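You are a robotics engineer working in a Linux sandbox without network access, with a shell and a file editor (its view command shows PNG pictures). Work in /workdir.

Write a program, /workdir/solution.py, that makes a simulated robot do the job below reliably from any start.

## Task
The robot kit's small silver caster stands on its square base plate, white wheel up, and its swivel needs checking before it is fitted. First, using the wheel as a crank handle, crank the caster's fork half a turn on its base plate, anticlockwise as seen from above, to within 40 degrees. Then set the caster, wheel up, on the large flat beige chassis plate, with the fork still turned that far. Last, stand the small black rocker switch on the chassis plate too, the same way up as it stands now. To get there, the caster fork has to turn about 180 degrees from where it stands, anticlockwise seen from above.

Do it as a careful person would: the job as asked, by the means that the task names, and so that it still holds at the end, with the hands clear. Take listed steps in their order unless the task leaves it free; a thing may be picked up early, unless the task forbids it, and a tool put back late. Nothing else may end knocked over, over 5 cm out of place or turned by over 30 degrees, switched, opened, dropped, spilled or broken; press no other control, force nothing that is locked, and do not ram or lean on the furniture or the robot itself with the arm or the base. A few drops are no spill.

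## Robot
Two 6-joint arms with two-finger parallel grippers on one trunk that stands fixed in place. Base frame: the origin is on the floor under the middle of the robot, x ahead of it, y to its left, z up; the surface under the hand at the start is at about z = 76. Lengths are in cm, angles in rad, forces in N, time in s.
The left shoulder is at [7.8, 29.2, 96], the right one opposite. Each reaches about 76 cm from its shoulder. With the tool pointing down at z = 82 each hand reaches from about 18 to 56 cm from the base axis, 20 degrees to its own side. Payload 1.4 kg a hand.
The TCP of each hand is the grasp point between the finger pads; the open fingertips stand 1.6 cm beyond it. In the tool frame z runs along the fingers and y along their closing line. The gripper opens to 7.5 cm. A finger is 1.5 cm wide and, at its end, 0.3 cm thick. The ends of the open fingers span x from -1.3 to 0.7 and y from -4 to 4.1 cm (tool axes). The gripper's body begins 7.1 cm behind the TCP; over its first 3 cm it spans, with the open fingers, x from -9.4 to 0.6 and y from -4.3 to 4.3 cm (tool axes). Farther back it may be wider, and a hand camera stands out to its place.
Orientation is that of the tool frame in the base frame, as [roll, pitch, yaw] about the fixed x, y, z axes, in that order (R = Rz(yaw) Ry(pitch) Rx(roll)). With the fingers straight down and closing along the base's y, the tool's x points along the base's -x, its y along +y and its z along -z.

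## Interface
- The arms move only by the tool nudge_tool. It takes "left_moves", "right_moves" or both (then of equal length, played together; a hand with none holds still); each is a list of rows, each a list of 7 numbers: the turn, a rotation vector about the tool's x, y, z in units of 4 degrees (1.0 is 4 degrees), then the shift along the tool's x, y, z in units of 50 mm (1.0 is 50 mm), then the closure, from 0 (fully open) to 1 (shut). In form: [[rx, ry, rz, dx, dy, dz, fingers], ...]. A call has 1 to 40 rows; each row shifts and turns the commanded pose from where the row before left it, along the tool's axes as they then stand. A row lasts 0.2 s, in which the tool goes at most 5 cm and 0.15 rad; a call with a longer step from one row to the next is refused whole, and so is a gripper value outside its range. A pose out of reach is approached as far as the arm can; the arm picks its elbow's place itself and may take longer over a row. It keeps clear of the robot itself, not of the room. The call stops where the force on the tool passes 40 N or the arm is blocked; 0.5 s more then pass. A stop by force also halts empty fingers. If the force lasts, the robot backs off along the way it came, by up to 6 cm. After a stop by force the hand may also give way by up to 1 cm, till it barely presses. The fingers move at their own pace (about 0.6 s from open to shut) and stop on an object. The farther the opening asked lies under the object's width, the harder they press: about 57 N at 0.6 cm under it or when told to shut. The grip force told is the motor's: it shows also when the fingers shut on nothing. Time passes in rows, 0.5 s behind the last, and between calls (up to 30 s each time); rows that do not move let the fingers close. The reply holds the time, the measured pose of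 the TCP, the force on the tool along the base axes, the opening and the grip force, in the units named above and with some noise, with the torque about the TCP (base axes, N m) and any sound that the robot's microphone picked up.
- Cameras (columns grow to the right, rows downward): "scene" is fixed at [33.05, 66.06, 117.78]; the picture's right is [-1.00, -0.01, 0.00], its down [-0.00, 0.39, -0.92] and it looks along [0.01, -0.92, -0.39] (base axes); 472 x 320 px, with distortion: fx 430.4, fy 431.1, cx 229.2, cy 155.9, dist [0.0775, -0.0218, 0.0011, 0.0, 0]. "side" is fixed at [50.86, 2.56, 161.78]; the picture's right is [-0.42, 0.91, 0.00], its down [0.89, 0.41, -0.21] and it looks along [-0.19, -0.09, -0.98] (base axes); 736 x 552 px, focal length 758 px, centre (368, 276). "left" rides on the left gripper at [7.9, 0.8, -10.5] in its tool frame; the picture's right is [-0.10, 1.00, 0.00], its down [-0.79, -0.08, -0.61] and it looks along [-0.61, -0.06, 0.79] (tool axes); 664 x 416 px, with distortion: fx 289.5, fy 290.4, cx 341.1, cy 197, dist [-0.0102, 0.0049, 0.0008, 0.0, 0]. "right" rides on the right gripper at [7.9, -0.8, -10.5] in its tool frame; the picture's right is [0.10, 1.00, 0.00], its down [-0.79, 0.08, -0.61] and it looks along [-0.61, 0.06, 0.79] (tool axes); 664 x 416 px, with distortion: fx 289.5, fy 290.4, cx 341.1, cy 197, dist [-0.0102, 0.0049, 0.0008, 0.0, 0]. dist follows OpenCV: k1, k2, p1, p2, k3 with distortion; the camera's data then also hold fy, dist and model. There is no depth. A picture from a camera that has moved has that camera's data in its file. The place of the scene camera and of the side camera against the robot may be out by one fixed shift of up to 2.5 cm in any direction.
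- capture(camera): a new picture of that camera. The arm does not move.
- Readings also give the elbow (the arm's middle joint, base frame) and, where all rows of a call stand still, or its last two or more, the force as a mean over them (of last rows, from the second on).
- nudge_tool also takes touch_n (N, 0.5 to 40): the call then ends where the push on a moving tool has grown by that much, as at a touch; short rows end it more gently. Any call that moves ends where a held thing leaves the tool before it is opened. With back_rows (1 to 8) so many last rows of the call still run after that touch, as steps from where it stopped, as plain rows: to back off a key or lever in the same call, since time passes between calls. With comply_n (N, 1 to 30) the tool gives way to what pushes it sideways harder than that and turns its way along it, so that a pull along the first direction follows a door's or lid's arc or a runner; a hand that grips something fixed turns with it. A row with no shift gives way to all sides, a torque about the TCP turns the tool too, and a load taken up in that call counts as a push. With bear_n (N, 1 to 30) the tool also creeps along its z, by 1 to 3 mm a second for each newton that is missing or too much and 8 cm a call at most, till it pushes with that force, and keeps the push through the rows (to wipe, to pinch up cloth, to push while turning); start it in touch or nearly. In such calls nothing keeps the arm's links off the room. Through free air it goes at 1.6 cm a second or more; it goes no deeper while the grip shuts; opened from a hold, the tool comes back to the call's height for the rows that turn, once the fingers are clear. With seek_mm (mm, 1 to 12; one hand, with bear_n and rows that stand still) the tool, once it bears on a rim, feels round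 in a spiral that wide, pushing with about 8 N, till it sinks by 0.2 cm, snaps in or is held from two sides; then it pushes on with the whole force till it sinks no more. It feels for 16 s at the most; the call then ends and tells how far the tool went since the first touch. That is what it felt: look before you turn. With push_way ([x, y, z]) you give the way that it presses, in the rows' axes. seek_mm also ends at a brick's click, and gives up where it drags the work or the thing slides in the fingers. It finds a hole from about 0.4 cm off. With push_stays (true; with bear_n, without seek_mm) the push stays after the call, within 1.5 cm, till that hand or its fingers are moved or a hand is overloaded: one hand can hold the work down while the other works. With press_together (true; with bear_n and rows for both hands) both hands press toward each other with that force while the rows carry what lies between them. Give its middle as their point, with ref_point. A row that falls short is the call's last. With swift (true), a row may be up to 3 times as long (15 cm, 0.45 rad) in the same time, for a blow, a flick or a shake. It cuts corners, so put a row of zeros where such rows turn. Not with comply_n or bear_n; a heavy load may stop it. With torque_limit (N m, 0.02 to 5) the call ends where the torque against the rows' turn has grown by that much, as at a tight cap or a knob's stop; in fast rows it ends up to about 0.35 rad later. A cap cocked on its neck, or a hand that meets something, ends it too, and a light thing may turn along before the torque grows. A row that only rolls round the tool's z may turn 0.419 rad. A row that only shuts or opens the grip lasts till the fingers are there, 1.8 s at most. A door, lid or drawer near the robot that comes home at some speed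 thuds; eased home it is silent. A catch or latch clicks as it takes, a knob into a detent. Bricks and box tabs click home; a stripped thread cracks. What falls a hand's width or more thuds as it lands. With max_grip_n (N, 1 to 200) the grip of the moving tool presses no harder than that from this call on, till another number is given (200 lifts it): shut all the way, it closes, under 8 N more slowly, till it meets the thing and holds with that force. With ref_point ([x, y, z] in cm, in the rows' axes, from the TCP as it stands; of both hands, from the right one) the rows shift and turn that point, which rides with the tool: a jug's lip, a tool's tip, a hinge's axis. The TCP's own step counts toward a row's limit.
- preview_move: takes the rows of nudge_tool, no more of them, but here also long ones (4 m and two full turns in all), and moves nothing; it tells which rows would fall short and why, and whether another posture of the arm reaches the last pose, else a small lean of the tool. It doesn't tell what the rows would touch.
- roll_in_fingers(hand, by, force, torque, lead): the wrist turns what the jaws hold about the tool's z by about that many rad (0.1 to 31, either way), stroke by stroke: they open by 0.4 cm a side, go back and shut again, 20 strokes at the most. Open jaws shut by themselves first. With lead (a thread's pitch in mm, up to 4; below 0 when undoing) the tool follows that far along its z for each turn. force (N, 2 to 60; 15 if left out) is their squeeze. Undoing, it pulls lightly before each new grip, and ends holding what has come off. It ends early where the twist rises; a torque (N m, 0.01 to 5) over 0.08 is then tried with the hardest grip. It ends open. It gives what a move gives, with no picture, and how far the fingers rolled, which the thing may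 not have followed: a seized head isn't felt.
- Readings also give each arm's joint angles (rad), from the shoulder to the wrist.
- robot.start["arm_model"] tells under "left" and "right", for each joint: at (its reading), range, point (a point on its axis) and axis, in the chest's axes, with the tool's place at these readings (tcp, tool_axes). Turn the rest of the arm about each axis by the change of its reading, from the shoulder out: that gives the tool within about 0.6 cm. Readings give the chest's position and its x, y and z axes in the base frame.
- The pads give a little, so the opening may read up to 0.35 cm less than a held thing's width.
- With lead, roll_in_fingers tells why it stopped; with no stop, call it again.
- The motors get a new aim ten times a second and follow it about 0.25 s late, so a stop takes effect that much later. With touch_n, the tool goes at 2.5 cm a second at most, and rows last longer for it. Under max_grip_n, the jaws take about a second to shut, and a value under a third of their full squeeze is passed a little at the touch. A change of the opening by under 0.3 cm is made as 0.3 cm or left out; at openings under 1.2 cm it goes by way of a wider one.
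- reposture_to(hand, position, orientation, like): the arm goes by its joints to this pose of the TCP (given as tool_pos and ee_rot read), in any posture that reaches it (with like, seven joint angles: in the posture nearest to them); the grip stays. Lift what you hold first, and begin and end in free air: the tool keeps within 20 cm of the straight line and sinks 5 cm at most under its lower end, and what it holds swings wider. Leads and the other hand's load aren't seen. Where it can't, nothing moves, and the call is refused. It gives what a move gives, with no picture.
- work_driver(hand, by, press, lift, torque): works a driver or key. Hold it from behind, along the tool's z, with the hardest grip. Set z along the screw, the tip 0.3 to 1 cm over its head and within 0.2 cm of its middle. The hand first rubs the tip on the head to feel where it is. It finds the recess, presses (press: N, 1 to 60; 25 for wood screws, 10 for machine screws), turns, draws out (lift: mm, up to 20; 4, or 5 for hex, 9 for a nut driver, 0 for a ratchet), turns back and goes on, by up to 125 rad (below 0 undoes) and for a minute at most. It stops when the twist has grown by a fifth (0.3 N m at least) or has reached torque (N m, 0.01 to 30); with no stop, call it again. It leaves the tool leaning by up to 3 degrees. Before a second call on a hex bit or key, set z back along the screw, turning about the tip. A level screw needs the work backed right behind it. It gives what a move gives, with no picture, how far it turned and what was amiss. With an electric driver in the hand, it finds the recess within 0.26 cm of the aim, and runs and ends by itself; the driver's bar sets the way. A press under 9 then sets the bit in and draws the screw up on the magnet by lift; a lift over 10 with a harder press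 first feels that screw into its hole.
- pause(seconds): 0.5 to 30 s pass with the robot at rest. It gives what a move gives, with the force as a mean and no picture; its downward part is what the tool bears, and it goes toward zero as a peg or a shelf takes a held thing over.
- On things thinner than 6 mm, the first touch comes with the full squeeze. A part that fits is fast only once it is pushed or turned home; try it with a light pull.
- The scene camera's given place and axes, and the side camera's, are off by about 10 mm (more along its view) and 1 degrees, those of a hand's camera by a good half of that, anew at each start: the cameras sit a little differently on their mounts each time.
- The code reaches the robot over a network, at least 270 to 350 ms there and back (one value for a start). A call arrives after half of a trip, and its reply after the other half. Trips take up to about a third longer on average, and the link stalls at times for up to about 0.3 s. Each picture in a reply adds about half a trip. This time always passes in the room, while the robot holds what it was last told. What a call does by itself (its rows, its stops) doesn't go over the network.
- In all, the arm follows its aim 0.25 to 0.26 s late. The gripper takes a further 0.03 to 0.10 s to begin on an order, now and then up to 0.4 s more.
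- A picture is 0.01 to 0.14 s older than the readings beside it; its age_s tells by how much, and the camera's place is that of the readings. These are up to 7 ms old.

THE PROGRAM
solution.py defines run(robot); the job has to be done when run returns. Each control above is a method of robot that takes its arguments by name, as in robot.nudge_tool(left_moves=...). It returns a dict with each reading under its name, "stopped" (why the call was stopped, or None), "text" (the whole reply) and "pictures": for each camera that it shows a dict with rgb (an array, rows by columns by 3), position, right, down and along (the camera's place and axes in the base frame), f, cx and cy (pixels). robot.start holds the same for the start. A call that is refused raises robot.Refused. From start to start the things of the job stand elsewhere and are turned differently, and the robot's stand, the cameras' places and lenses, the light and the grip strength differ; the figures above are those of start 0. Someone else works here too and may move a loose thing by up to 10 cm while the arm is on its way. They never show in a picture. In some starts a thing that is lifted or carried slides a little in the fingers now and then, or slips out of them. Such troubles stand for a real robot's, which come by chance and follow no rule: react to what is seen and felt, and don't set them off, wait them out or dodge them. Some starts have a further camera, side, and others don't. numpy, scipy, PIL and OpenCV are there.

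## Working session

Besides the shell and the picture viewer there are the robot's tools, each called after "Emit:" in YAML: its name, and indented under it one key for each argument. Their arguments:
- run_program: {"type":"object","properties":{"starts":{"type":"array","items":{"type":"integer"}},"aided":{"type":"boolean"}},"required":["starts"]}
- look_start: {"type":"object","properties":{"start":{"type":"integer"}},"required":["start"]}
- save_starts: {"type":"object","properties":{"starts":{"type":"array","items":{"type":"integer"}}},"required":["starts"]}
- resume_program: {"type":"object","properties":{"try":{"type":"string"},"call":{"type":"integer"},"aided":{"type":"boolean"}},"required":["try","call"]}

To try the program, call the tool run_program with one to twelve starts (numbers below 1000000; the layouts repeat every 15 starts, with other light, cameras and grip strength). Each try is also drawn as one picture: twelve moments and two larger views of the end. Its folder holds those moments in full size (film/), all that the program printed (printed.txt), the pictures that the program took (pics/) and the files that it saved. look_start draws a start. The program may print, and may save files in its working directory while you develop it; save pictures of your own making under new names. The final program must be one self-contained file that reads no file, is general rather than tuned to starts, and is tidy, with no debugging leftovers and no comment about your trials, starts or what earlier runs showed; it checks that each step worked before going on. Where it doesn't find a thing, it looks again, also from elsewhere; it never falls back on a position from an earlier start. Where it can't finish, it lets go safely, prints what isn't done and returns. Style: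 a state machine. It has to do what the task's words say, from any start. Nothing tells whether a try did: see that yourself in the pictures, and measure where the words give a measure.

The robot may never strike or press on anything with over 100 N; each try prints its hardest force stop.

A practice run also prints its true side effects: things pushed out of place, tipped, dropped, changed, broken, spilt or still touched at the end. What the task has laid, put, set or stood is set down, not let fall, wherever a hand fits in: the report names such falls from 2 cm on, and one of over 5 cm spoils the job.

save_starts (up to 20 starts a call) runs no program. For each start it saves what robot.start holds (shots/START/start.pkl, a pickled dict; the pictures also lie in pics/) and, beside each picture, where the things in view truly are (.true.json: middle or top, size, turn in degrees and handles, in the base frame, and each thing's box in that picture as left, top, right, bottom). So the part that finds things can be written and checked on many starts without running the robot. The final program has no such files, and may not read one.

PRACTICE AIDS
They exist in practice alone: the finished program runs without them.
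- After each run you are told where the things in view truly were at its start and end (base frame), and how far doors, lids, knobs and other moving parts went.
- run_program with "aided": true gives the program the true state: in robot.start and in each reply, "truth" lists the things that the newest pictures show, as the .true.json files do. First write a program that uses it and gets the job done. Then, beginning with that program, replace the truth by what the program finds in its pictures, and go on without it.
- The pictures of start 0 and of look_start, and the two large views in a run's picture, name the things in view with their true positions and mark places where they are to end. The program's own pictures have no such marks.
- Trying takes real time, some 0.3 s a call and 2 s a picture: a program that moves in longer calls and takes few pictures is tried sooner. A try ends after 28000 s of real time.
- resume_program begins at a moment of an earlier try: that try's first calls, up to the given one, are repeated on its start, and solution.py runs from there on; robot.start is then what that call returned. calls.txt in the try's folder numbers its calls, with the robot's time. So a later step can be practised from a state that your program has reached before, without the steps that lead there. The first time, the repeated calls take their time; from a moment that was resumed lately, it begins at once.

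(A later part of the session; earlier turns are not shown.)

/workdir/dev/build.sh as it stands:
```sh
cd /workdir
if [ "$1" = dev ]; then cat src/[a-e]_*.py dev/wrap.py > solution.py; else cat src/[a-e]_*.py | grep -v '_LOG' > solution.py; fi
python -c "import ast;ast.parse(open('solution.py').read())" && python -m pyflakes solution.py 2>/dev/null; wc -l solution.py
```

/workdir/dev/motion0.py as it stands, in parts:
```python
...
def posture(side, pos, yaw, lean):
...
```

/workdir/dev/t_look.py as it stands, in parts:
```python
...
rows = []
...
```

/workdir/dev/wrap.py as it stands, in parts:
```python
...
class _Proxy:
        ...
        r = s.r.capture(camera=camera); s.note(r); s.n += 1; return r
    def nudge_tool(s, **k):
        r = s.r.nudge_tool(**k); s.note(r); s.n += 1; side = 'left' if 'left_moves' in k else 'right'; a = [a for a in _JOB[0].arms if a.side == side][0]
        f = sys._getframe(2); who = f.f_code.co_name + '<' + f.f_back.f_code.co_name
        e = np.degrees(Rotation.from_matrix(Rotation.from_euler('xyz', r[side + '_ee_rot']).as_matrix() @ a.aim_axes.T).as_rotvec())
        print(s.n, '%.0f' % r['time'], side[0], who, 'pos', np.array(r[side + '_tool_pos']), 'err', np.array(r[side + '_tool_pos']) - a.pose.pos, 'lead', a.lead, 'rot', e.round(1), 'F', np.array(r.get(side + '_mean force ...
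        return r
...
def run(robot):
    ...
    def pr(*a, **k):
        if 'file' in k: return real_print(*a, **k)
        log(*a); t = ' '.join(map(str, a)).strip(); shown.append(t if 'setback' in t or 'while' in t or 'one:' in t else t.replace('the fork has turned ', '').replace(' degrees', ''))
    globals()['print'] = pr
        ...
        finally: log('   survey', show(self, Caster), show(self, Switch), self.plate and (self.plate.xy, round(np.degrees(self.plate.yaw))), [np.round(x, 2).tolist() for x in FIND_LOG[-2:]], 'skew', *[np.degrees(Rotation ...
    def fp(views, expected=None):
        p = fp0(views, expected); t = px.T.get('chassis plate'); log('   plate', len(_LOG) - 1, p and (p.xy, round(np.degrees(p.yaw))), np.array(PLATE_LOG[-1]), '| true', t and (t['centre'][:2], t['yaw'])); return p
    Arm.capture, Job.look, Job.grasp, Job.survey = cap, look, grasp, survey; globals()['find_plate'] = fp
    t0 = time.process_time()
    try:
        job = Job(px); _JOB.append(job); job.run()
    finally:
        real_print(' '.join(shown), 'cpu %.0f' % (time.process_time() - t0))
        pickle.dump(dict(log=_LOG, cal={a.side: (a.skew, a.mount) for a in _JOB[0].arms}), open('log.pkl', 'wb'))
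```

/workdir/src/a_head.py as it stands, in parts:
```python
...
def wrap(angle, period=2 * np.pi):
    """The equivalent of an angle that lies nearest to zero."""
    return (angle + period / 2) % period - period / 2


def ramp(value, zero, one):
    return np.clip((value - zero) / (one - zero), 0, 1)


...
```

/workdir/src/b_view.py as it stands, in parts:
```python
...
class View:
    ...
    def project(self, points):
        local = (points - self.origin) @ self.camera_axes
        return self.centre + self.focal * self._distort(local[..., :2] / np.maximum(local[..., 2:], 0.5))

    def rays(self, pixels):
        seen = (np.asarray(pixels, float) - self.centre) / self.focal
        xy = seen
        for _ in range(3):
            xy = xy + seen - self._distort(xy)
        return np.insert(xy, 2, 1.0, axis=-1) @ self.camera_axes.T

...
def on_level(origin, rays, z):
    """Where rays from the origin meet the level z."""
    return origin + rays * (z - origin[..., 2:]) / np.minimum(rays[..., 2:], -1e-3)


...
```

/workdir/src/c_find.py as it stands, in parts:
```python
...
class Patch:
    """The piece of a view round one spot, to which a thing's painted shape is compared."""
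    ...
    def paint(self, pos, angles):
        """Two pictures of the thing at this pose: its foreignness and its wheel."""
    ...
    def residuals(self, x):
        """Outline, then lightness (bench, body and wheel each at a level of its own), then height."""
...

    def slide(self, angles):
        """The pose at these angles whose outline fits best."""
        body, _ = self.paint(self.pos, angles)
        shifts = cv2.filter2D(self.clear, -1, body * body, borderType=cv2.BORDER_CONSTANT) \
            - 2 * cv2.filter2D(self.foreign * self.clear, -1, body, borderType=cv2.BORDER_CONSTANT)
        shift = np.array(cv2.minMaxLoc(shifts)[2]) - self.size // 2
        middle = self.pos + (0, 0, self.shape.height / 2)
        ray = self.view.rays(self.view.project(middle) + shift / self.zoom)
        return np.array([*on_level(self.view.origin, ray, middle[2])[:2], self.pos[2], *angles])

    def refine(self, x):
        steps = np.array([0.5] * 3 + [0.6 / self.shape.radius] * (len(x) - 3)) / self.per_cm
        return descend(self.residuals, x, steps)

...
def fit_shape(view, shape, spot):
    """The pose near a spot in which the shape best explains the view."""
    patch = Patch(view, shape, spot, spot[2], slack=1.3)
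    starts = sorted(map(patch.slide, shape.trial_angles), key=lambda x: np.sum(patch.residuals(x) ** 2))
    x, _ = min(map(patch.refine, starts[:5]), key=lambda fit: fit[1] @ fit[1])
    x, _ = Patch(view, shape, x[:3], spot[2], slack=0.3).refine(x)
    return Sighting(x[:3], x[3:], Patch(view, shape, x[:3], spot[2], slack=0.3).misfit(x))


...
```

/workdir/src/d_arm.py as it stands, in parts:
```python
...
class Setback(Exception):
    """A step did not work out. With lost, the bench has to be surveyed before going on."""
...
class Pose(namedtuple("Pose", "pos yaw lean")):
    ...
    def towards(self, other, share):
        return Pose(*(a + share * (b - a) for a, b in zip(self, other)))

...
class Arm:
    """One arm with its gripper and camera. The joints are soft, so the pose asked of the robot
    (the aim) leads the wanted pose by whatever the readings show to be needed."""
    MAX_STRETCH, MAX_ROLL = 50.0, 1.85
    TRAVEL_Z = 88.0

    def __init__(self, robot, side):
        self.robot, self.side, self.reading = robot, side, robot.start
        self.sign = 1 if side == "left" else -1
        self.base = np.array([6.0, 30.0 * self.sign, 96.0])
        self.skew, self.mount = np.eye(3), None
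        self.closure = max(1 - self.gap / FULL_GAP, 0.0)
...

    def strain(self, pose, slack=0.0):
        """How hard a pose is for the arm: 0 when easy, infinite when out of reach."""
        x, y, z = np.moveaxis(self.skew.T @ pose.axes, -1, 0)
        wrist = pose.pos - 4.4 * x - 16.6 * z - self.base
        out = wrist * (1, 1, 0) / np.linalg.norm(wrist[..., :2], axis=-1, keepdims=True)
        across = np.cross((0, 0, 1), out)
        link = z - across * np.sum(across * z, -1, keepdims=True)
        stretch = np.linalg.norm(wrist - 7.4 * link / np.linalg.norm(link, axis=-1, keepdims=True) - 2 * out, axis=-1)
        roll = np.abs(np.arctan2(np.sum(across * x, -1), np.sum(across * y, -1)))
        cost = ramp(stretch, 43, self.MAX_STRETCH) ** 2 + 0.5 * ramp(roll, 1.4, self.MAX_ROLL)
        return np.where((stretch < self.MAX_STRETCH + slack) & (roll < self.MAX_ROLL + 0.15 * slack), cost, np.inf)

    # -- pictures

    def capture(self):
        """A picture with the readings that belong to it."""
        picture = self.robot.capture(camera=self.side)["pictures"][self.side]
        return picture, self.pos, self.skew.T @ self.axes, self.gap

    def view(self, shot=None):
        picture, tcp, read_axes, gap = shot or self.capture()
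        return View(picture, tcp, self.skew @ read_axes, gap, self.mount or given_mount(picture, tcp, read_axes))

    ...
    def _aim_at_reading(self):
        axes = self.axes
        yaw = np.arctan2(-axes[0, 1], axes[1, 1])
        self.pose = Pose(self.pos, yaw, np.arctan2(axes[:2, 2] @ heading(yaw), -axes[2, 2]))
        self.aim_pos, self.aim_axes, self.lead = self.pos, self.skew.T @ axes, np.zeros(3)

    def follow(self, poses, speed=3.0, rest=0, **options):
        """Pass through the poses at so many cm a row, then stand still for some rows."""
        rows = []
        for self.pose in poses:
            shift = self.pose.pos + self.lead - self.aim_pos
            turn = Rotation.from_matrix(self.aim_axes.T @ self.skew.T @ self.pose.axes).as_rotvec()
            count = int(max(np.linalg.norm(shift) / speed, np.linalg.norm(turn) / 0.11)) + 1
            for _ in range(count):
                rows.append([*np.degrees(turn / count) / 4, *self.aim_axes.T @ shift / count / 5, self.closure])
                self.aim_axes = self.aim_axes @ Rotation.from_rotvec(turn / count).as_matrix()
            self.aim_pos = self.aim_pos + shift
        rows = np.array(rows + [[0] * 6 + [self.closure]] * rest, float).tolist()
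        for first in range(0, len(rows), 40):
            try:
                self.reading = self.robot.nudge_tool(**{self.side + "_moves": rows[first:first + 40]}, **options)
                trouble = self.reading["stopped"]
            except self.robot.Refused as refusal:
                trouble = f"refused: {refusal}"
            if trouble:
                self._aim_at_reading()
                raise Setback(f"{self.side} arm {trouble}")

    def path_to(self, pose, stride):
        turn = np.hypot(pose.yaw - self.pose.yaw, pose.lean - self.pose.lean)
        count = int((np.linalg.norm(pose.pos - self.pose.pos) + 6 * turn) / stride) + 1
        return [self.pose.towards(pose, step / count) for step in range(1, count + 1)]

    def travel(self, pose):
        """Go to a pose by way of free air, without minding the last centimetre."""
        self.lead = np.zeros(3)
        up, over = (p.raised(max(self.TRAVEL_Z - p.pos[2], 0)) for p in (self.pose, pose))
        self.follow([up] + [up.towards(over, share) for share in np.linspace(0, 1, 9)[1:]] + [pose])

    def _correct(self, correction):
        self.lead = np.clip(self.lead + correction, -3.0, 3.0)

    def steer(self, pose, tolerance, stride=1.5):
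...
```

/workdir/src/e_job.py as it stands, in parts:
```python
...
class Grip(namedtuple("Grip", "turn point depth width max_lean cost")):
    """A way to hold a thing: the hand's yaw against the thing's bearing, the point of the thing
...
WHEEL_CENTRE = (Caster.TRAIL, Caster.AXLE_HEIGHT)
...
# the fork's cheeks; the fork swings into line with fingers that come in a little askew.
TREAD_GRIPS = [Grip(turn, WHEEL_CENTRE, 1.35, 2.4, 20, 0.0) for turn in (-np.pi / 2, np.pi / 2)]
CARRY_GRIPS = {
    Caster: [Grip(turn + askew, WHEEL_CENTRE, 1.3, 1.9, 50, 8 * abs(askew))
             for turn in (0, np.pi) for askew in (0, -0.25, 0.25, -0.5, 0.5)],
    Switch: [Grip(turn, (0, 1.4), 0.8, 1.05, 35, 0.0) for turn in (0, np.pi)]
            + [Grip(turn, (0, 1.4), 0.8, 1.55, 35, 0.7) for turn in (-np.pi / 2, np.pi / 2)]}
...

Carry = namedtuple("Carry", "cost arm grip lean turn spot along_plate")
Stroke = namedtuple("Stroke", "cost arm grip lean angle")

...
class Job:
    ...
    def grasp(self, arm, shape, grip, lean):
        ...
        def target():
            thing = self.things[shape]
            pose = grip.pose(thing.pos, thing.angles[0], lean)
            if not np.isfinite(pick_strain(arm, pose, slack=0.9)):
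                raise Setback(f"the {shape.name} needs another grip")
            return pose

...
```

View /workdir/v/s.png

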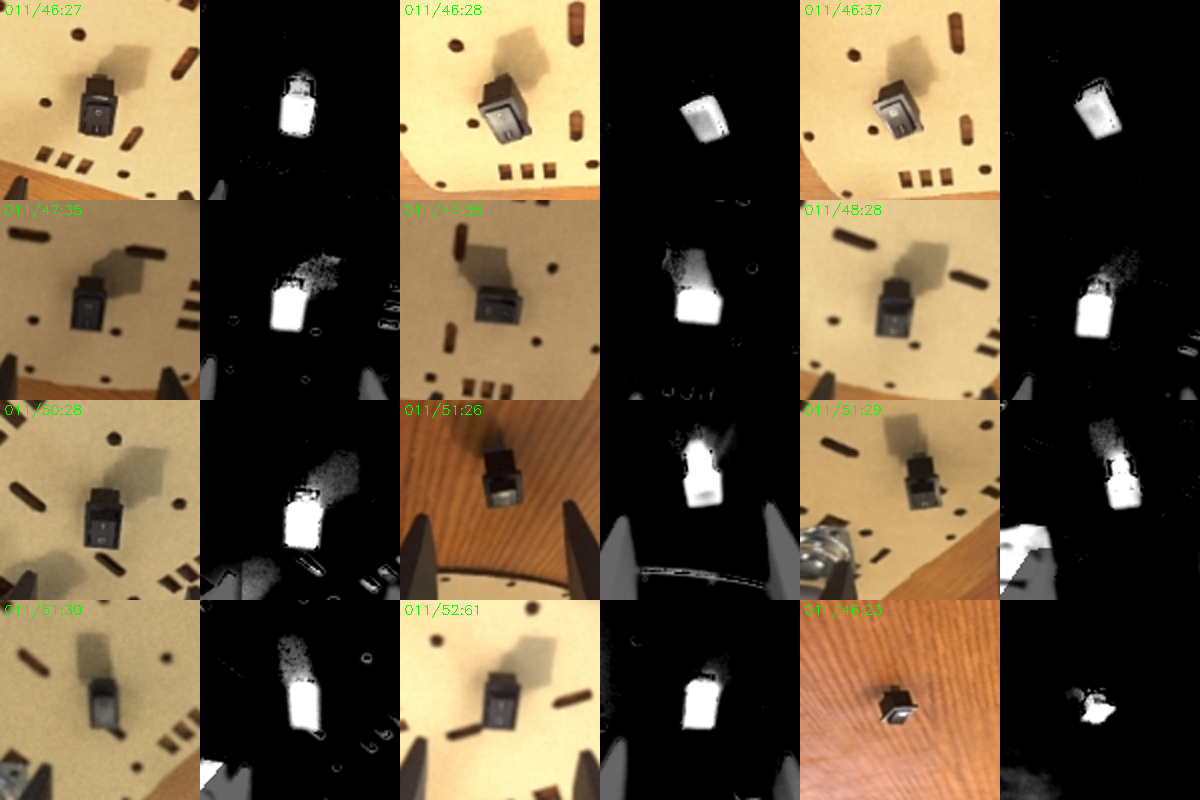

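```bash
cd /workdir; python - <<'E'
p='src/d_arm.py'; s=open(p).read()
old=s[s.index("    def strain(self"):s.index("    # -- pictures")]
new='''    def posture(self, pose):
        """For a pose: the distance from shoulder to wrist, the wrist's roll, and the way outward."""
        x, y, z = np.moveaxis(self.skew.T @ pose.axes, -1, 0)
        wrist = pose.pos - 4.4 * x - 16.6 * z - self.base
        out = wrist * (1, 1, 0) / np.linalg.norm(wrist[..., :2], axis=-1, keepdims=True)
        across = np.cross((0, 0, 1), out)
        link = z - across * np.sum(across * z, -1, keepdims=True)
        stretch = np.linalg.norm(wrist - 7.4 * link / np.linalg.norm(link, axis=-1, keepdims=True) - 2 * out, axis=-1)
        return stretch, np.abs(np.arctan2(np.sum(across * x, -1), np.sum(across * y, -1))), out

    def strain(self, pose, slack=0.0):
        """How hard a pose is for the arm: 0 when easy, infinite when out of reach."""
        stretch, roll, _ = self.posture(pose)
        cost = ramp(stretch, 43, self.MAX_STRETCH) ** 2 + 0.5 * ramp(roll, 1.4, self.MAX_ROLL)
        return np.where((stretch < self.MAX_STRETCH + slack) & (roll < self.MAX_ROLL + 0.2 * slack), cost, np.inf)

    def drawn_in(self, pose, slack=0.0):
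        """The pose, brought nearer if the arm would be too straight there: it then loses its way."""
        stretch, _, out = self.posture(pose)
        return pose._replace(pos=pose.pos - 1.1 * out * max(stretch - self.MAX_STRETCH - slack, 0))

'''
s=s.replace(old,new)
s=s.replace("MAX_STRETCH, MAX_ROLL = 50.0, 1.85","MAX_STRETCH, MAX_ROLL = 49.7, 1.85")
s=s.replace("shift = self.pose.pos + self.lead - self.aim_pos","shift = self.drawn_in(self.pose._replace(pos=self.pose.pos + self.lead), 1.1).pos - self.aim_pos")
old=s[s.index("        for first in range(0, len(rows), 40):"):s.index("    def path_to(")]
new='''        for first in range(0, len(rows), 40):
            self._play(rows[first:first + 40], options)

    def _play(self, rows, options):
        try:
            self.reading = self.robot.nudge_tool(**{self.side + "_moves": rows}, **options)
            trouble = self.reading["stopped"]
            if not trouble and "out of reach" in self.reading["text"]:
                trouble = "is at the end of its reach"
                self._restart()
        except self.robot.Refused as refusal:
            trouble = f"refused a move: {refusal}"
        if trouble:
            self._aim_at_reading()
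            raise Setback(f"the {self.side} arm {trouble}")

    def _restart(self):
        """After a move that fell short the robot's aim is unknown, so give it a new one outright."""
        self._aim_at_reading()
        pose = self.drawn_in(self.pose, -1.0)
        orientation = Rotation.from_matrix(self.skew.T @ pose.axes).as_euler("xyz")
        self.reading = self.robot.reposture_to(hand=self.side, position=pose.pos.tolist(), orientation=orientation.tolist())

'''
s=s.replace(old,new)
s=s.replace("self.follow([up] + [up.towards(over, share) for share in np.linspace(0, 1, 9)[1:]] + [pose])",
 "way = [self.drawn_in(up.towards(over, share), -1.0) for share in np.linspace(0, 1, 9)]\n        self.follow(way + [pose])")
open(p,'w').write(s)

p='src/e_job.py'; s=open(p).read()
s=s.replace("Grip(turn, WHEEL_CENTRE, 1.35, 2.4, 20, 0.0)","Grip(turn, WHEEL_CENTRE, 1.2, 2.4, 20, 0.0)")
s=s.replace("WHEEL_CENTRE, 1.3, 1.9, 50,","WHEEL_CENTRE, 0.8, 1.9, 50,")
s=s.replace("(0, 1.4), 0.8,","(0, 1.4), 0.9,")
s=s.replace("slack=0.9)","slack=0.7)")
s=s.replace('Carry = namedtuple("Carry", "cost arm grip lean turn spot along_plate")\n','')
open(p,'w').write(s)

p='src/c_find.py'; s=open(p).read()
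old=s[s.index("    patch = Patch(view, shape, spot, spot[2], slack=1.3)"):s.index("    x, _ = Patch(view, shape, x[:3], spot[2], slack=0.3).refine(x)")]
new='''    patch = Patch(view, shape, spot, spot[2], slack=1.6)
    starts = [patch.slide(angles, spot[2] + sag) for sag in (0.0, 0.9) for angles in shape.trial_angles]
    starts.sort(key=lambda x: np.sum(patch.residuals(x) ** 2))
    x, _ = min(map(patch.refine, starts[:6]), key=lambda fit: fit[1] @ fit[1])
'''
s=s.replace(old,new)
old=s[s.index("    def slide(self"):s.index("    def refine(self")]
new='''    def slide(self, angles, z):
        """The pose at these angles and this height whose outline fits best."""
        pos = np.append(self.pos[:2], z)
        body, _ = self.paint(pos, angles)
        shifts = cv2.filter2D(self.clear, -1, body * body, borderType=cv2.BORDER_CONSTANT) \\
            - 2 * cv2.filter2D(self.foreign * self.clear, -1, body, borderType=cv2.BORDER_CONSTANT)
        shift = np.array(cv2.minMaxLoc(shifts)[2]) - self.size // 2
        middle = pos + (0, 0, self.shape.height / 2)
        ray = self.view.rays(self.view.project(middle) + shift / self.zoom)
        return np.array([*on_level(self.view.origin, ray, middle[2])[:2], z, *angles])

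'''
s=s.replace(old,new)
open(p,'w').write(s)

p='dev/wrap.py'; s=open(p).read()
s=s.replace("    def nudge_tool(s, **k):","    def reposture_to(s, **k):\n        r = s.r.reposture_to(**k); s.n += 1; print(s.n, 'reposture', k, file=s.calls); return r\n    def nudge_tool(s, **k):")
s=s.replace("f = sys._getframe(2); who","f = sys._getframe(3); who")
s=s.replace("shown.append(t if 'setback' in t or 'while' in t or 'one:' in t else","shown.append(t[:75] + ';' if 'setback' in t or 'while' in t else t if 'one:' in t else")
s=s.replace("real_print(' '.join(shown), 'cpu","real_print(' '.join(shown).replace('CARRY_', '').replace('setback', 'SB')[:900], 'cpu")
open(p,'w').write(s)
E
sh dev/build.sh dev; time python dev/t_look.py 011_start52 c
```

```text
1180 solution.py
011_start52 12 caster  mis 0.08 d [0.32 0.92 1.24] ang [11. -5.] tilt 0
011_start52 15 caster  mis 0.34 d [-0.31 -0.24  1.75] ang [158.  -4.] tilt 0
011_start52 26 caster  mis 0.33 d [-0.36  0.07  1.76] ang [157.  -3.] tilt 0
caster bench 27 mis [0.04 0.07 0.34] dz [0.05 0.84 1.61] ang [  2.63 113.24   1.56   5.23]
caster plate 2 mis [0.03 0.04 0.04] dz [0.13 0.17 0.22] ang [0.91 1.09 0.48 0.77]
real	0m23.618s
user	0m33.107s
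sys	0m0.192s
```

Emit:
run_program:
  starts: [53,54,55,56,57,58,59,49]
  aided: true

```text
start 53: the program ran to its end; ended at 337 s after 209 calls; force stops 0; side effects: none; picture: runs/013_start53/film.png
truly, at the start (base frame, cm): caster fork middle [38.1, 10.3, 76.7], turned to -0.0 degrees (shut 0.0, open 360.0); caster middle [38.2, 10.2, 76.1], turned 39.0 degrees; chassis plate middle [41.9, -13.6, 76.1], turned -120.0 degrees; rocker switch middle [51.6, 1.2, 76.7], turned 110.0 degrees; caster wheel middle [37.6, 11.6, 78.0], turned to 0.0 degrees (shut 0.0, open 360.0); rocker middle [51.6, 1.2, 77.5], turned to 11.0 degrees (shut 11.0, open -11.0); sprung contact middle [65.0, 16.2, 78.9], slid to 0.0 (shut 0.0, open 0.3); test key middle [65.6, 10.6, 78.3], slid to -0.0 (shut 0.0, open 0.3); cell tester middle [67.5, 13.2, 77.6], turned -90.0 degrees; wire offcut middle [63.8, -8.2, 77.5], turned -104.0 degrees; cross screwdriver middle [70.0, 4.5, 77.5], turned -4.0 degrees; battery clip middle [64.0, 31.2, 76.3], turned -95.0 degrees; wire offcut middle [65.0, -8.5, 77.5], turned -92.0 degrees; steel parts dish middle [65.0, -8.5, 78.1], turned -90.0 degrees
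truly, at the end (base frame, cm): caster fork middle [43.2, -11.5, 77.0], turned to 174.6 degrees (shut 0.0, open 360.0); caster middle [43.2, -11.3, 76.4], turned 24.0 degrees; chassis plate middle [41.9, -13.6, 76.1], turned -120.0 degrees; rocker switch middle [38.9, -19.0, 77.0], turned 114.0 degrees; pliers middle [46.8, -51.8, 76.8], turned -20.0 degrees; rocker middle [38.9, -19.0, 77.8], turned to 11.0 degrees (shut 11.0, open -11.0); sponge middle [41.0, -66.0, 77.6]; caster wheel middle [43.2, -12.8, 78.3], turned to 58.2 degrees (shut 0.0, open 360.0); battery lead middle [63.6, 34.8, 76.2]; battery clip middle [64.0, 31.2, 76.3], turned -95.0 degrees; 9 volt battery middle [65.7, 42.3, 76.8], turned -90.0 degrees; AA battery middle [65.3, 46.2, 76.7], turned 0.0 degrees; AA battery middle [65.3, 47.6, 76.7], turned 0.0 degrees; AA battery middle [65.3, 49.1, 76.7], turned 0.0 degrees; solder reel middle [67.2, -37.6, 77.3], turned -90.0 degrees; AA battery middle [65.3, 50.5, 76.7], turned 0.0 degrees
truly, parts that move: caster fork turns from 0 (shut) to 360 (open) degrees: -0 at the start, -0.5 to 177.1 on the way, 174.6 at the end; caster wheel turns from 0 (shut) to 360 (open) degrees: 0 at the start, 0 to 209.9 on the way, 58.2 at the end; rocker turns from 11 (shut) to -11 (open) degrees: 11 at the start, 11 to 11 on the way, 11 at the end; sprung contact slides from 0 (shut) to 3 (open) mm: 0 at the start, 0 to 0 on the way, 0 at the end; test key slides from 0 (shut) to 3 (open) mm: -0 at the start, -0 to -0 on the way, -0 at the end; ribbon end turns from 0 (shut) to 75 (open) degrees: -0 at the start, -0 to -0 on the way, -0 at the end; ribbon end turns from 0 (shut) to 75 (open) degrees: -0 at the start, -0 to -0 on the way, -0 at the end; ribbon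 span turns from 0 (shut) to 75 (open) degrees: -0.8 at the start, -0.8 to -0.8 on the way, -0.8 at the end
SURVEY CRANK (r15) 64 CRANK (l0) 130 CRANK (l0) 178 CASTER (r15) SWITCH (r20) CHECK Done: the fork is turned by 178 degrees; both parts stand on the plate. cpu 23

start 54: the program ran to its end; ended at 303 s after 186 calls; force stops 0; side effects: none; picture: runs/013_start54/film.png
truly, at the start (base frame, cm): caster fork middle [50.2, 7.2, 76.7], turned to -0.0 degrees (shut 0.0, open 360.0); caster middle [50.1, 7.3, 76.1], turned -96.0 degrees; chassis plate middle [53.0, -12.7, 76.1], turned -90.0 degrees; rocker switch middle [43.8, -4.9, 76.7], turned 144.0 degrees; rocker middle [43.8, -4.9, 77.5], turned to 11.0 degrees (shut 11.0, open -11.0); caster wheel middle [51.5, 6.7, 78.0], turned to 0.0 degrees (shut 0.0, open 360.0); red lead middle [69.7, 55.8, 77.1]; pliers middle [51.8, -51.8, 76.8], turned -20.0 degrees; AA battery middle [70.3, 50.5, 76.7], turned 0.0 degrees; AA battery middle [70.3, 49.1, 76.7], turned 0.0 degrees; AA battery middle [70.3, 47.6, 76.7], turned 0.0 degrees; battery holder middle [70.3, 56.3, 76.7], turned -90.0 degrees; steel parts dish middle [70.0, -8.5, 78.1], turned -90.0 degrees; AA battery middle [70.3, 46.2, 76.7], turned 0.0 degrees; black lead middle [71.3, 54.0, 76.1]; soldering tile middle [71.5, -26.5, 76.3], turned -88.0 degrees
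truly, at the end (base frame, cm): caster fork middle [52.9, -9.0, 77.0], turned to 184.1 degrees (shut 0.0, open 360.0); caster middle [53.0, -9.1, 76.4], turned -115.0 degrees; chassis plate middle [53.0, -12.8, 76.1], turned -90.0 degrees; rocker switch middle [53.2, -18.3, 77.0], turned 115.0 degrees; pliers middle [51.8, -51.8, 76.8], turned -20.0 degrees; sponge middle [46.0, -66.0, 77.6]; rocker middle [53.2, -18.3, 77.8], turned to 11.0 degrees (shut 11.0, open -11.0); caster wheel middle [51.8, -8.2, 78.4], turned to -32.9 degrees (shut 0.0, open 360.0); battery lead middle [68.6, 34.8, 76.2]; kitchen scale tare button middle [55.4, -70.5, 77.9], slid to -0.0 (shut 0.0, open 0.2); battery clip middle [69.0, 31.2, 76.3], turned -95.0 degrees; 9 volt battery middle [70.7, 42.3, 76.8], turned -90.0 degrees; barrel plug middle [71.4, 37.5, 76.4], turned -89.0 degrees; solder reel middle [72.2, -37.6, 77.3], turned -90.0 degrees; kitchen scale middle [64.0, -65.0, 76.9], turned -90.0 degrees
truly, parts that move: caster fork turns from 0 (shut) to 360 (open) degrees: -0 at the start, -0 to 185.2 on the way, 184.1 at the end; rocker turns from 11 (shut) to -11 (open) degrees: 11 at the start, 11 to 11 on the way, 11 at the end; caster wheel turns from 0 (shut) to 360 (open) degrees: 0 at the start, -42.6 to 0 on the way, -32.9 at the end; test key slides from 0 (shut) to 3 (open) mm: -0 at the start, -0 to -0 on the way, -0 at the end; ribbon end turns from 0 (shut) to 75 (open) degrees: -0 at the start, -0 to -0 on the way, -0 at the end; ribbon end turns from 0 (shut) to 75 (open) degrees: -0 at the start, -0 to -0 on the way, -0 at the end; sprung contact slides from 0 (shut) to 3 (open) mm: 0 at the start, 0 to 0 on the way, 0 at the end; ribbon end turns from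 0 (shut) to 75 (open) degrees: -0 at the start, -0 to -0 on the way, -0 at the end
SURVEY CRANK (l10) 64 CRANK (l10) 116 CRANK (l5) 176 CASTER (l30) SWITCH (r5) CHECK Done: the fork is turned by 183 degrees; both parts stand on the plate. cpu 22

start 55: the program ran to its end; ended at 884 s after 560 calls; force stops 0; side effects: none; picture: runs/013_start55/film.png
truly, at the start (base frame, cm): caster fork middle [45.9, 21.7, 76.7], turned to -0.0 degrees (shut 0.0, open 360.0); caster middle [45.8, 21.8, 76.1], turned -121.0 degrees; chassis plate middle [42.1, -14.6, 76.1], turned 108.0 degrees; rocker switch middle [40.0, 6.9, 76.7], turned 32.0 degrees; rocker middle [40.0, 6.9, 77.5], turned to 11.0 degrees (shut 11.0, open -11.0); caster wheel middle [46.8, 20.7, 78.0], turned to 0.0 degrees (shut 0.0, open 360.0); red lead middle [64.7, 55.8, 77.1]; battery holder middle [65.3, 56.3, 76.7], turned -90.0 degrees; AA battery middle [65.3, 50.5, 76.7], turned 0.0 degrees; steel parts dish middle [65.0, -8.5, 78.1], turned -90.0 degrees; AA battery middle [65.3, 49.1, 76.7], turned 0.0 degrees; AA battery middle [65.3, 47.6, 76.7], turned 0.0 degrees; AA battery middle [65.3, 46.2, 76.7], turned 0.0 degrees; 9 volt battery middle [65.7, 42.3, 76.8], turned -90.0 degrees
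truly, at the end (base frame, cm): caster fork middle [43.1, -16.3, 77.0], turned to 189.6 degrees (shut 0.0, open 360.0); caster middle [43.0, -16.5, 76.4], turned 158.0 degrees; chassis plate middle [42.1, -14.6, 76.1], turned 108.0 degrees; rocker switch middle [40.3, -9.5, 77.0], turned 33.0 degrees; pliers middle [46.8, -51.8, 76.8], turned -20.0 degrees; caster wheel middle [43.7, -15.2, 78.4], turned to -3681.4 degrees (shut 0.0, open 360.0); sponge middle [41.0, -66.0, 77.6]; rocker middle [40.3, -9.5, 77.8], turned to 11.0 degrees (shut 11.0, open -11.0); battery lead middle [63.6, 34.8, 76.2]; battery clip middle [64.0, 31.2, 76.3], turned -95.0 degrees; solder reel middle [67.2, -37.6, 77.3], turned -90.0 degrees; kitchen scale tare button middle [50.4, -70.5, 77.9], slid to -0.0 (shut 0.0, open 0.2); kitchen scale middle [59.0, -65.0, 76.9], turned -90.0 degrees; soldering tile middle [66.5, -26.5, 76.3], turned -88.0 degrees; ribbon end middle [67.8, 28.7, 76.3], turned to -0.0 degrees (shut 0.0, open 75.0); ribbon end middle [67.7, 27.2, 76.3], turned to -0.0 degrees (shut 0.0, open 75.0)
truly, parts that move: caster fork turns from 0 (shut) to 360 (open) degrees: -0 at the start, -1.2 to 191.8 on the way, 189.6 at the end; rocker turns from 11 (shut) to -11 (open) degrees: 11 at the start, 11 to 11 on the way, 11 at the end; caster wheel turns from 0 (shut) to 360 (open) degrees: 0 at the start, -3707.9 to 29 on the way, -3681.4 at the end; sprung contact slides from 0 (shut) to 3 (open) mm: 0 at the start, 0 to 0 on the way, 0 at the end; test key slides from 0 (shut) to 3 (open) mm: -0 at the start, -0 to -0 on the way, -0 at the end; ribbon end turns from 0 (shut) to 75 (open) degrees: -0 at the start, -0 to -0 on the way, -0 at the end; ribbon end turns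 from 0 (shut) to 75 (open) degrees: -0 at the start, -0 to -0 on the way, -0 at the end; ribbon end turns from 0 (shut) to 75 (open) degrees: -0 at the start, -0 to -0 on the way, -0 at the end
SURVEY MAKE_ROOM (l5) MAKE_ROOM (l5) MAKE_ROOM (l5) MAKE_ROOM (l5) CRANK (l0) 68 CRANK (l0) 123 CRANK (l0) 178 CASTER (l30) SB: the fingers closed to 0.00 cm on the caster; CASTER (l30) SB: the left arm stopped in row 2 (left hand): the held thing left the; CASTER (l30) SB: the fingers closed to 0.00 cm on the caster; CASTER (l30) SB: the fingers closed to 0.00 cm on the caster; CASTER (l30) SB: the caster has been moved; CASTER (l25) SB: the caster does not stand where it was; SURVEY CRANK (l0) 170 CASTER (r30) SB: the right arm stopped in row 2 (right hand): the held thing left t; CASTER (r30) SB: the caster needs another grip; CASTER (l0) CASTER (r25) SWITCH (r10) CHECK Done: the fork is turned by 184 degrees; both parts stand on the plate. cpu 76

start 56: the program ran to its end; ended at 333 s after 197 calls; force stops 0; side effects: none; picture: runs/013_start56/film.png
truly, at the start (base frame, cm): caster fork middle [37.0, 11.8, 76.7], turned to -0.0 degrees (shut 0.0, open 360.0); caster middle [37.1, 11.9, 76.1], turned 168.0 degrees; chassis plate middle [45.4, -20.3, 76.1], turned 178.0 degrees; rocker switch middle [35.9, -5.2, 76.7], turned 65.0 degrees; caster wheel middle [36.4, 10.6, 78.0], turned to 0.0 degrees (shut 0.0, open 360.0); rocker middle [35.9, -5.2, 77.5], turned to 11.0 degrees (shut 11.0, open -11.0); battery clip middle [64.0, 26.2, 76.3], turned -95.0 degrees; battery lead middle [63.6, 29.8, 76.2]; sprung contact middle [65.0, 11.2, 78.9], slid to 0.0 (shut 0.0, open 0.3); ribbon end middle [67.7, 22.2, 76.3], turned to -0.0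 degrees (shut 0.0, open 75.0); ribbon end middle [67.8, 23.7, 76.3], turned to -0.0 degrees (shut 0.0, open 75.0); test key middle [65.6, 5.6, 78.3], slid to -0.0 (shut 0.0, open 0.3); barrel plug middle [66.4, 32.5, 76.4], turned -89.0 degrees; cell tester middle [67.5, 8.2, 77.6], turned -90.0 degrees; 9 volt battery middle [65.7, 37.3, 76.8], turned -90.0 degrees; ribbon span middle [70.6, 22.8, 76.4], turned to -0.8 degrees (shut 0.0, open 75.0)
truly, at the end (base frame, cm): caster fork middle [47.8, -20.5, 77.0], turned to 186.3 degrees (shut 0.0, open 360.0); caster middle [47.7, -20.6, 76.4], turned 156.0 degrees; chassis plate middle [45.4, -20.3, 76.1], turned 178.0 degrees; rocker switch middle [39.6, -20.0, 77.0], turned 63.0 degrees; rocker middle [39.6, -20.0, 77.8], turned to 11.0 degrees (shut 11.0, open -11.0); pliers middle [46.8, -56.8, 76.8], turned -20.0 degrees; caster wheel middle [48.6, -19.3, 78.3], turned to 149.5 degrees (shut 0.0, open 360.0); sponge middle [41.0, -71.0, 77.6]; battery lead middle [63.6, 29.8, 76.2]; solder reel middle [67.2, -42.6, 77.3], turned -90.0 degrees; battery clip middle [64.0, 26.2, 76.3], turned -95.0 degrees; soldering tile middle [66.5, -31.5, 76.3], turned -88.0 degrees; servo plug middle [68.8, 30.8, 76.1], turned -80.0 degrees; kitchen scale tare button middle [50.4, -75.5, 77.9], slid to -0.0 (shut 0.0, open 0.2); ribbon end middle [67.8, 23.7, 76.3], turned to -0.0 degrees (shut 0.0, open 75.0); kitchen scale middle [59.0, -70.0, 76.9], turned -90.0 degrees
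truly, parts that move: caster fork turns from 0 (shut) to 360 (open) degrees: -0 at the start, -0 to 198.2 on the way, 186.3 at the end; caster wheel turns from 0 (shut) to 360 (open) degrees: 0 at the start, 0 to 213.2 on the way, 149.5 at the end; rocker turns from 11 (shut) to -11 (open) degrees: 11 at the start, 11 to 11 on the way, 11 at the end; sprung contact slides from 0 (shut) to 3 (open) mm: 0 at the start, 0 to 0 on the way, 0 at the end; ribbon end turns from 0 (shut) to 75 (open) degrees: -0 at the start, -0 to -0 on the way, -0 at the end; ribbon end turns from 0 (shut) to 75 (open) degrees: -0 at the start, -0 to -0 on the way, -0 at the end; test key slides from 0 (shut) to 3 (open) mm: -0 at the start, -0 to -0 on the way, -0 at the end; ribbon span turns from 0 (shut) to 75 (open) degrees: -0.8 at the start, -0.8 to -0.7 on the way, -0.8 at the end
SURVEY CRANK (l0) 56 CRANK (r15) 129 CRANK (l0) 186 CASTER (r20) SWITCH (r0) CHECK Done: the fork is turned by 181 degrees; both parts stand on the plate. cpu 22

start 57: the program ran to its end; ended at 968 s after 445 calls; force stops 1, the hardest at 40 N; side effects: none; picture: runs/013_start57/film.png
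truly, at the start (base frame, cm): caster fork middle [65.9, 5.7, 76.7], turned to -0.0 degrees (shut 0.0, open 360.0); caster middle [66.0, 5.7, 76.1], turned 88.0 degrees; chassis plate middle [57.4, -8.5, 76.1], turned -86.0 degrees; rocker switch middle [44.0, -3.2, 76.7], turned -89.0 degrees; rocker middle [44.0, -3.2, 77.5], turned to 11.0 degrees (shut 11.0, open -11.0); caster wheel middle [64.6, 6.2, 78.0], turned to 0.0 degrees (shut 0.0, open 360.0); sprung contact middle [75.0, 16.2, 78.9], slid to 0.0 (shut 0.0, open 0.3); wire offcut middle [73.8, -8.2, 77.5], turned -104.0 degrees; test key middle [75.6, 10.6, 78.3], slid to -0.0 (shut 0.0, open 0.3); wire offcut middle [75.0, -8.5, 77.5], turned -92.0 degrees; steel parts dish middle [75.0, -8.5, 78.1], turned -90.0 degrees; wire offcut middle [76.2, -8.8, 77.5], turned -80.0 degrees; cell tester middle [77.5, 13.2, 77.6], turned -90.0 degrees; pliers middle [56.8, -51.8, 76.8], turned -20.0 degrees; battery clip middle [74.0, 31.2, 76.3], turned -95.0 degrees; soldering tile middle [76.5, -26.5, 76.3], turned -88.0 degrees
truly, at the end (base frame, cm): caster fork middle [57.0, 8.7, 76.7], turned to 64.3 degrees (shut 0.0, open 360.0); caster middle [57.1, 8.9, 76.1], turned 111.0 degrees; chassis plate middle [57.4, -8.5, 76.1], turned -86.0 degrees; rocker switch middle [44.0, -3.2, 76.7], turned -89.0 degrees; pliers middle [56.8, -51.8, 76.8], turned -20.0 degrees; sponge middle [51.0, -66.0, 77.6]; rocker middle [44.0, -3.2, 77.5], turned to 11.0 degrees (shut 11.0, open -11.0); caster wheel middle [56.5, 7.5, 78.0], turned to 703.9 degrees (shut 0.0, open 360.0)
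truly, parts that move: caster fork turns from 0 (shut) to 360 (open) degrees: -0 at the start, -3 to 64.3 on the way, 64.3 at the end; rocker turns from 11 (shut) to -11 (open) degrees: 11 at the start, 11 to 11 on the way, 11 at the end; caster wheel turns from 0 (shut) to 360 (open) degrees: 0 at the start, 0 to 703.9 on the way, 703.9 at the end; sprung contact slides from 0 (shut) to 3 (open) mm: 0 at the start, 0 to 0 on the way, 0 at the end; test key slides from 0 (shut) to 3 (open) mm: -0 at the start, -0 to -0 on the way, -0 at the end; ribbon end turns from 0 (shut) to 75 (open) degrees: -0 at the start, -0 to -0 on the way, -0 at the end; ribbon end turns from 0 (shut) to 75 (open) degrees: -0 at the start, -0 to -0 on the way, -0 at the end; ribbon end turns from 0 (shut) to 75 (open) degrees: -0 at the start, -0 to -0 on the way, -0 at the end
SURVEY MAKE_ROOM (l40) SB: the caster does not stand where it was; SURVEY MAKE_ROOM (l40) SB: the left arm stopped in row 2 (left hand): the force on the tool p; MAKE_ROOM (l40) SB: the caster does not stand where it was; SURVEY MAKE_ROOM (r45) SB: the caster does not stand where it was; SURVEY MAKE_ROOM (r45) SB: the caster does not stand where it was; SURVEY MAKE_ROOM (r45) SB: the caster does not stand where it was; SURVEY MAKE_ROOM (r45) SB: the caster does not stand where it was; SURVEY MAKE_ROOM (r45) SB: the caster does not stand where it was; SURVEY MAKE_ROOM (r45) SB: the caster does not stand where it was; SURVEY MAKE_ROOM (r50) SB: the caster does not stand where it was; SURVEY SB: the left arm is at the end of its reach; SURVEY MAKE_ROOM (r45) SB: the caster does not stand where it was; SURVEY MAKE_ROOM (r45) SB: the caster does not stand where it was; SURVEY MAKE_ROOM (r45)  cpu 167

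start 58: the program ran to its end; ended at 446 s after 276 calls; force stops 0; side effects: power switch tipped; picture: runs/013_start58/film.png
truly, at the start (base frame, cm): caster fork middle [53.1, 16.7, 76.7], turned to -0.0 degrees (shut 0.0, open 360.0); caster middle [53.0, 16.8, 76.1], turned -120.0 degrees; chassis plate middle [50.4, -11.4, 76.1], turned -72.0 degrees; rocker switch middle [42.0, 9.4, 76.7], turned 7.0 degrees; rocker middle [42.0, 9.4, 77.5], turned to 11.0 degrees (shut 11.0, open -11.0); caster wheel middle [54.0, 15.7, 78.0], turned to 0.0 degrees (shut 0.0, open 360.0); wire offcut middle [68.8, -13.2, 77.5], turned -104.0 degrees; wire offcut middle [70.0, -13.5, 77.5], turned -92.0 degrees; steel parts dish middle [70.0, -13.5, 78.1], turned -90.0 degrees; wire offcut middle [71.2, -13.8, 77.5], turned -80.0 degrees; test key middle [70.6, 5.6, 78.3], slid to -0.0 (shut 0.0, open 0.3); sprung contact middle [70.0, 11.2, 78.9], slid to 0.0 (shut 0.0, open 0.3); cross screwdriver middle [75.0, -0.5, 77.5], turned -4.0 degrees; cell tester middle [72.5, 8.2, 77.6], turned -90.0 degrees
truly, at the end (base frame, cm): caster fork middle [50.9, -8.3, 77.0], turned to 183.0 degrees (shut 0.0, open 360.0); caster middle [51.0, -8.4, 76.4], turned -106.0 degrees; chassis plate middle [50.4, -11.4, 76.1], turned -72.0 degrees; rocker switch middle [52.2, -17.2, 77.0], turned 4.0 degrees; pliers middle [51.8, -56.8, 76.8], turned -20.0 degrees; rocker middle [53.0, -17.1, 77.1], turned to 11.0 degrees (shut 11.0, open -11.0); sponge middle [46.0, -71.0, 77.6]; caster wheel middle [49.7, -7.6, 78.4], turned to -388.1 degrees (shut 0.0, open 360.0); battery lead middle [68.6, 29.8, 76.2]; AA battery middle [70.3, 41.2, 76.7], turned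 0.0 degrees; AA battery middle [70.3, 42.6, 76.7], turned 0.0 degrees; AA battery middle [70.3, 44.1, 76.7], turned 0.0 degrees; 9 volt battery middle [70.7, 37.3, 76.8], turned -90.0 degrees; AA battery middle [70.3, 45.5, 76.7], turned 0.0 degrees; battery clip middle [69.0, 26.2, 76.3], turned -95.0 degrees; solder reel middle [72.2, -42.6, 77.3], turned -90.0 degrees
truly, parts that move: caster fork turns from 0 (shut) to 360 (open) degrees: -0 at the start, -0 to 191.2 on the way, 183 at the end; rocker turns from 11 (shut) to -11 (open) degrees: 11 at the start, 11 to 11 on the way, 11 at the end; caster wheel turns from 0 (shut) to 360 (open) degrees: 0 at the start, -388.1 to 1.5 on the way, -388.1 at the end; test key slides from 0 (shut) to 3 (open) mm: -0 at the start, -0 to -0 on the way, -0 at the end; sprung contact slides from 0 (shut) to 3 (open) mm: 0 at the start, 0 to 0 on the way, 0 at the end; ribbon end turns from 0 (shut) to 75 (open) degrees: -0 at the start, -0 to -0 on the way, -0 at the end; ribbon end turns from 0 (shut) to 75 (open) degrees: -0 at the start, -0 to -0 on the way, -0 at the end; ribbon span turns from 0 (shut) to 75 (open) degrees: -0.8 at the start, -0.8 to -0.8 on the way, -0.8 at the end
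SURVEY MAKE_ROOM (l15) CRANK (l0) 72 CRANK (l0) 136 CRANK (l0) 182 CASTER (l25) SWITCH (l5) SWITCH (r15) CHECK Done: the fork is turned by 183 degrees; both parts stand on the plate. cpu 27

start 59: the program ran to its end; ended at 1688 s after 1090 calls; force stops 0; side effects: none; picture: runs/013_start59/film.png
truly, at the start (base frame, cm): caster fork middle [50.5, 17.7, 76.7], turned to -0.0 degrees (shut 0.0, open 360.0); caster middle [50.5, 17.9, 76.1], turned -171.0 degrees; chassis plate middle [53.7, -14.2, 76.1], turned -24.0 degrees; rocker switch middle [51.4, 4.3, 76.7], turned -173.0 degrees; caster wheel middle [50.3, 16.4, 78.0], turned to 0.0 degrees (shut 0.0, open 360.0); rocker middle [51.4, 4.3, 77.5], turned to 11.0 degrees (shut 11.0, open -11.0)
truly, at the end (base frame, cm): caster fork middle [52.2, -13.4, 77.0], turned to 171.1 degrees (shut 0.0, open 360.0); caster middle [52.1, -13.5, 76.4], turned 174.0 degrees; chassis plate middle [53.7, -14.2, 76.1], turned -24.0 degrees; rocker switch middle [58.8, -17.2, 77.0], turned -172.0 degrees; pliers middle [56.8, -46.8, 76.8], turned -20.0 degrees; sponge middle [51.0, -61.0, 77.6]; caster wheel middle [52.9, -12.2, 78.3], turned to 133.8 degrees (shut 0.0, open 360.0); rocker middle [58.8, -17.2, 77.8], turned to 11.0 degrees (shut 11.0, open -11.0); kitchen scale tare button middle [60.4, -65.5, 77.9], slid to -0.0 (shut 0.0, open 0.2)
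truly, parts that move: caster fork turns from 0 (shut) to 360 (open) degrees: -0 at the start, -1.8 to 178.6 on the way, 171.1 at the end; caster wheel turns from 0 (shut) to 360 (open) degrees: 0 at the start, -2.6 to 134 on the way, 133.8 at the end; rocker turns from 11 (shut) to -11 (open) degrees: 11 at the start, 11 to 11 on the way, 11 at the end; test key slides from 0 (shut) to 3 (open) mm: -0 at the start, -0 to -0 on the way, -0 at the end; sprung contact slides from 0 (shut) to 3 (open) mm: 0 at the start, 0 to 0 on the way, 0 at the end; ribbon end turns from 0 (shut) to 75 (open) degrees: -0 at the start, -0 to -0 on the way, -0 at the end; ribbon end turns from 0 (shut) to 75 (open) degrees: -0 at the start, -0 to -0 on the way, -0 at the end; ribbon span turns from 0 (shut) to 75 (open) degrees: -0.8 at the start, -0.8 to -0.8 on the way, -0.8 at the end
SURVEY MAKE_ROOM (l0) MAKE_ROOM (l0) MAKE_ROOM (l0) MAKE_ROOM (l0) MAKE_ROOM (l0) MAKE_ROOM (l0) MAKE_ROOM (l0) MAKE_ROOM (l0) MAKE_ROOM (l0) MAKE_ROOM (l0) MAKE_ROOM (l0) MAKE_ROOM (l0) MAKE_ROOM (l0) MAKE_ROOM (l0) MAKE_ROOM (l0) MAKE_ROOM (l0) MAKE_ROOM (l0) MAKE_ROOM (l0) MAKE_ROOM (l0) MAKE_ROOM (l0) MAKE_ROOM (l0) MAKE_ROOM (l0) MAKE_ROOM (l0) MAKE_ROOM (l0) CRANK (l0) 74 CRANK (l0) 135 CRANK (l0) 160 CRANK (l0) 172 CASTER (l35) SB: the caster does not stand where it was; SURVEY CASTER (l5) CASTER (r30) SWITCH (r30) CHECK Done: the fork is turned by 168 degrees; both parts stand on the plate. cpu 95

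start 49: the program ran to its end; ended at 312 s after 192 calls; force stops 0; side effects: none; picture: runs/013_start49/film.png
truly, at the start (base frame, cm): caster fork middle [42.2, 5.9, 76.7], turned to -0.0 degrees (shut 0.0, open 360.0); caster middle [42.3, 6.0, 76.1], turned 171.0 degrees; chassis plate middle [44.6, -20.4, 76.1], turned 105.0 degrees; rocker switch middle [48.1, 0.5, 76.7], turned 136.0 degrees; caster wheel middle [41.6, 4.6, 78.0], turned to 0.0 degrees (shut 0.0, open 360.0); rocker middle [48.1, 0.5, 77.5], turned to 11.0 degrees (shut 11.0, open -11.0); wire offcut middle [63.8, -13.2, 77.5], turned -104.0 degrees; wire offcut middle [65.0, -13.5, 77.5], turned -92.0 degrees; steel parts dish middle [65.0, -13.5, 78.1], turned -90.0 degrees; wire offcut middle [66.2, -13.8, 77.5], turned -80.0 degrees; red lead middle [64.7, 50.8, 77.1]
truly, at the end (base frame, cm): caster fork middle [45.5, -22.1, 77.0], turned to 187.0 degrees (shut 0.0, open 360.0); caster middle [45.4, -22.2, 76.4], turned 163.0 degrees; chassis plate middle [44.6, -20.4, 76.1], turned 105.0 degrees; rocker switch middle [43.3, -14.8, 77.0], turned 137.0 degrees; pliers middle [46.8, -56.8, 76.8], turned -20.0 degrees; caster wheel middle [46.1, -20.9, 78.4], turned to -136.1 degrees (shut 0.0, open 360.0); rocker middle [43.3, -14.8, 77.8], turned to 11.0 degrees (shut 11.0, open -11.0); sponge middle [41.0, -71.0, 77.6]; battery lead middle [63.6, 29.8, 76.2]; 9 volt battery middle [65.7, 37.3, 76.8], turned -90.0 degrees; solder reel middle [67.2, -42.6, 77.3], turned -90.0 degrees; battery clip middle [64.0, 26.2, 76.3], turned -95.0 degrees; soldering tile middle [66.5, -31.5, 76.3], turned -88.0 degrees; barrel plug middle [66.4, 32.5, 76.4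], turned -89.0 degrees; servo plug middle [68.8, 30.8, 76.1], turned -80.0 degrees; ribbon end middle [67.8, 23.7, 76.3], turned to -0.0 degrees (shut 0.0, open 75.0)
truly, parts that move: caster fork turns from 0 (shut) to 360 (open) degrees: -0 at the start, -0 to 188.9 on the way, 187 at the end; caster wheel turns from 0 (shut) to 360 (open) degrees: 0 at the start, -136.1 to 0 on the way, -136.1 at the end; rocker turns from 11 (shut) to -11 (open) degrees: 11 at the start, 11 to 11 on the way, 11 at the end; sprung contact slides from 0 (shut) to 3 (open) mm: 0 at the start, 0 to 0 on the way, 0 at the end; ribbon end turns from 0 (shut) to 75 (open) degrees: -0 at the start, -0 to -0 on the way, -0 at the end; ribbon end turns from 0 (shut) to 75 (open) degrees: -0 at the start, -0 to -0 on the way, -0 at the end; test key slides from 0 (shut) to 3 (open) mm: -0 at the start, -0 to -0 on the way, -0 at the end; ribbon span turns from 0 (shut) to 75 (open) degrees: -0.8 at the start, -0.8 to -0.8 on the way, -0.8 at the end
SURVEY CRANK (l0) 62 CRANK (l0) 118 CRANK (l0) 179 CASTER (r20) SWITCH (r5) SB: the switch needs another grip; SWITCH (r15) CHECK Done: the fork is turned by 183 degrees; both parts stand on the plate. cpu 24
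```

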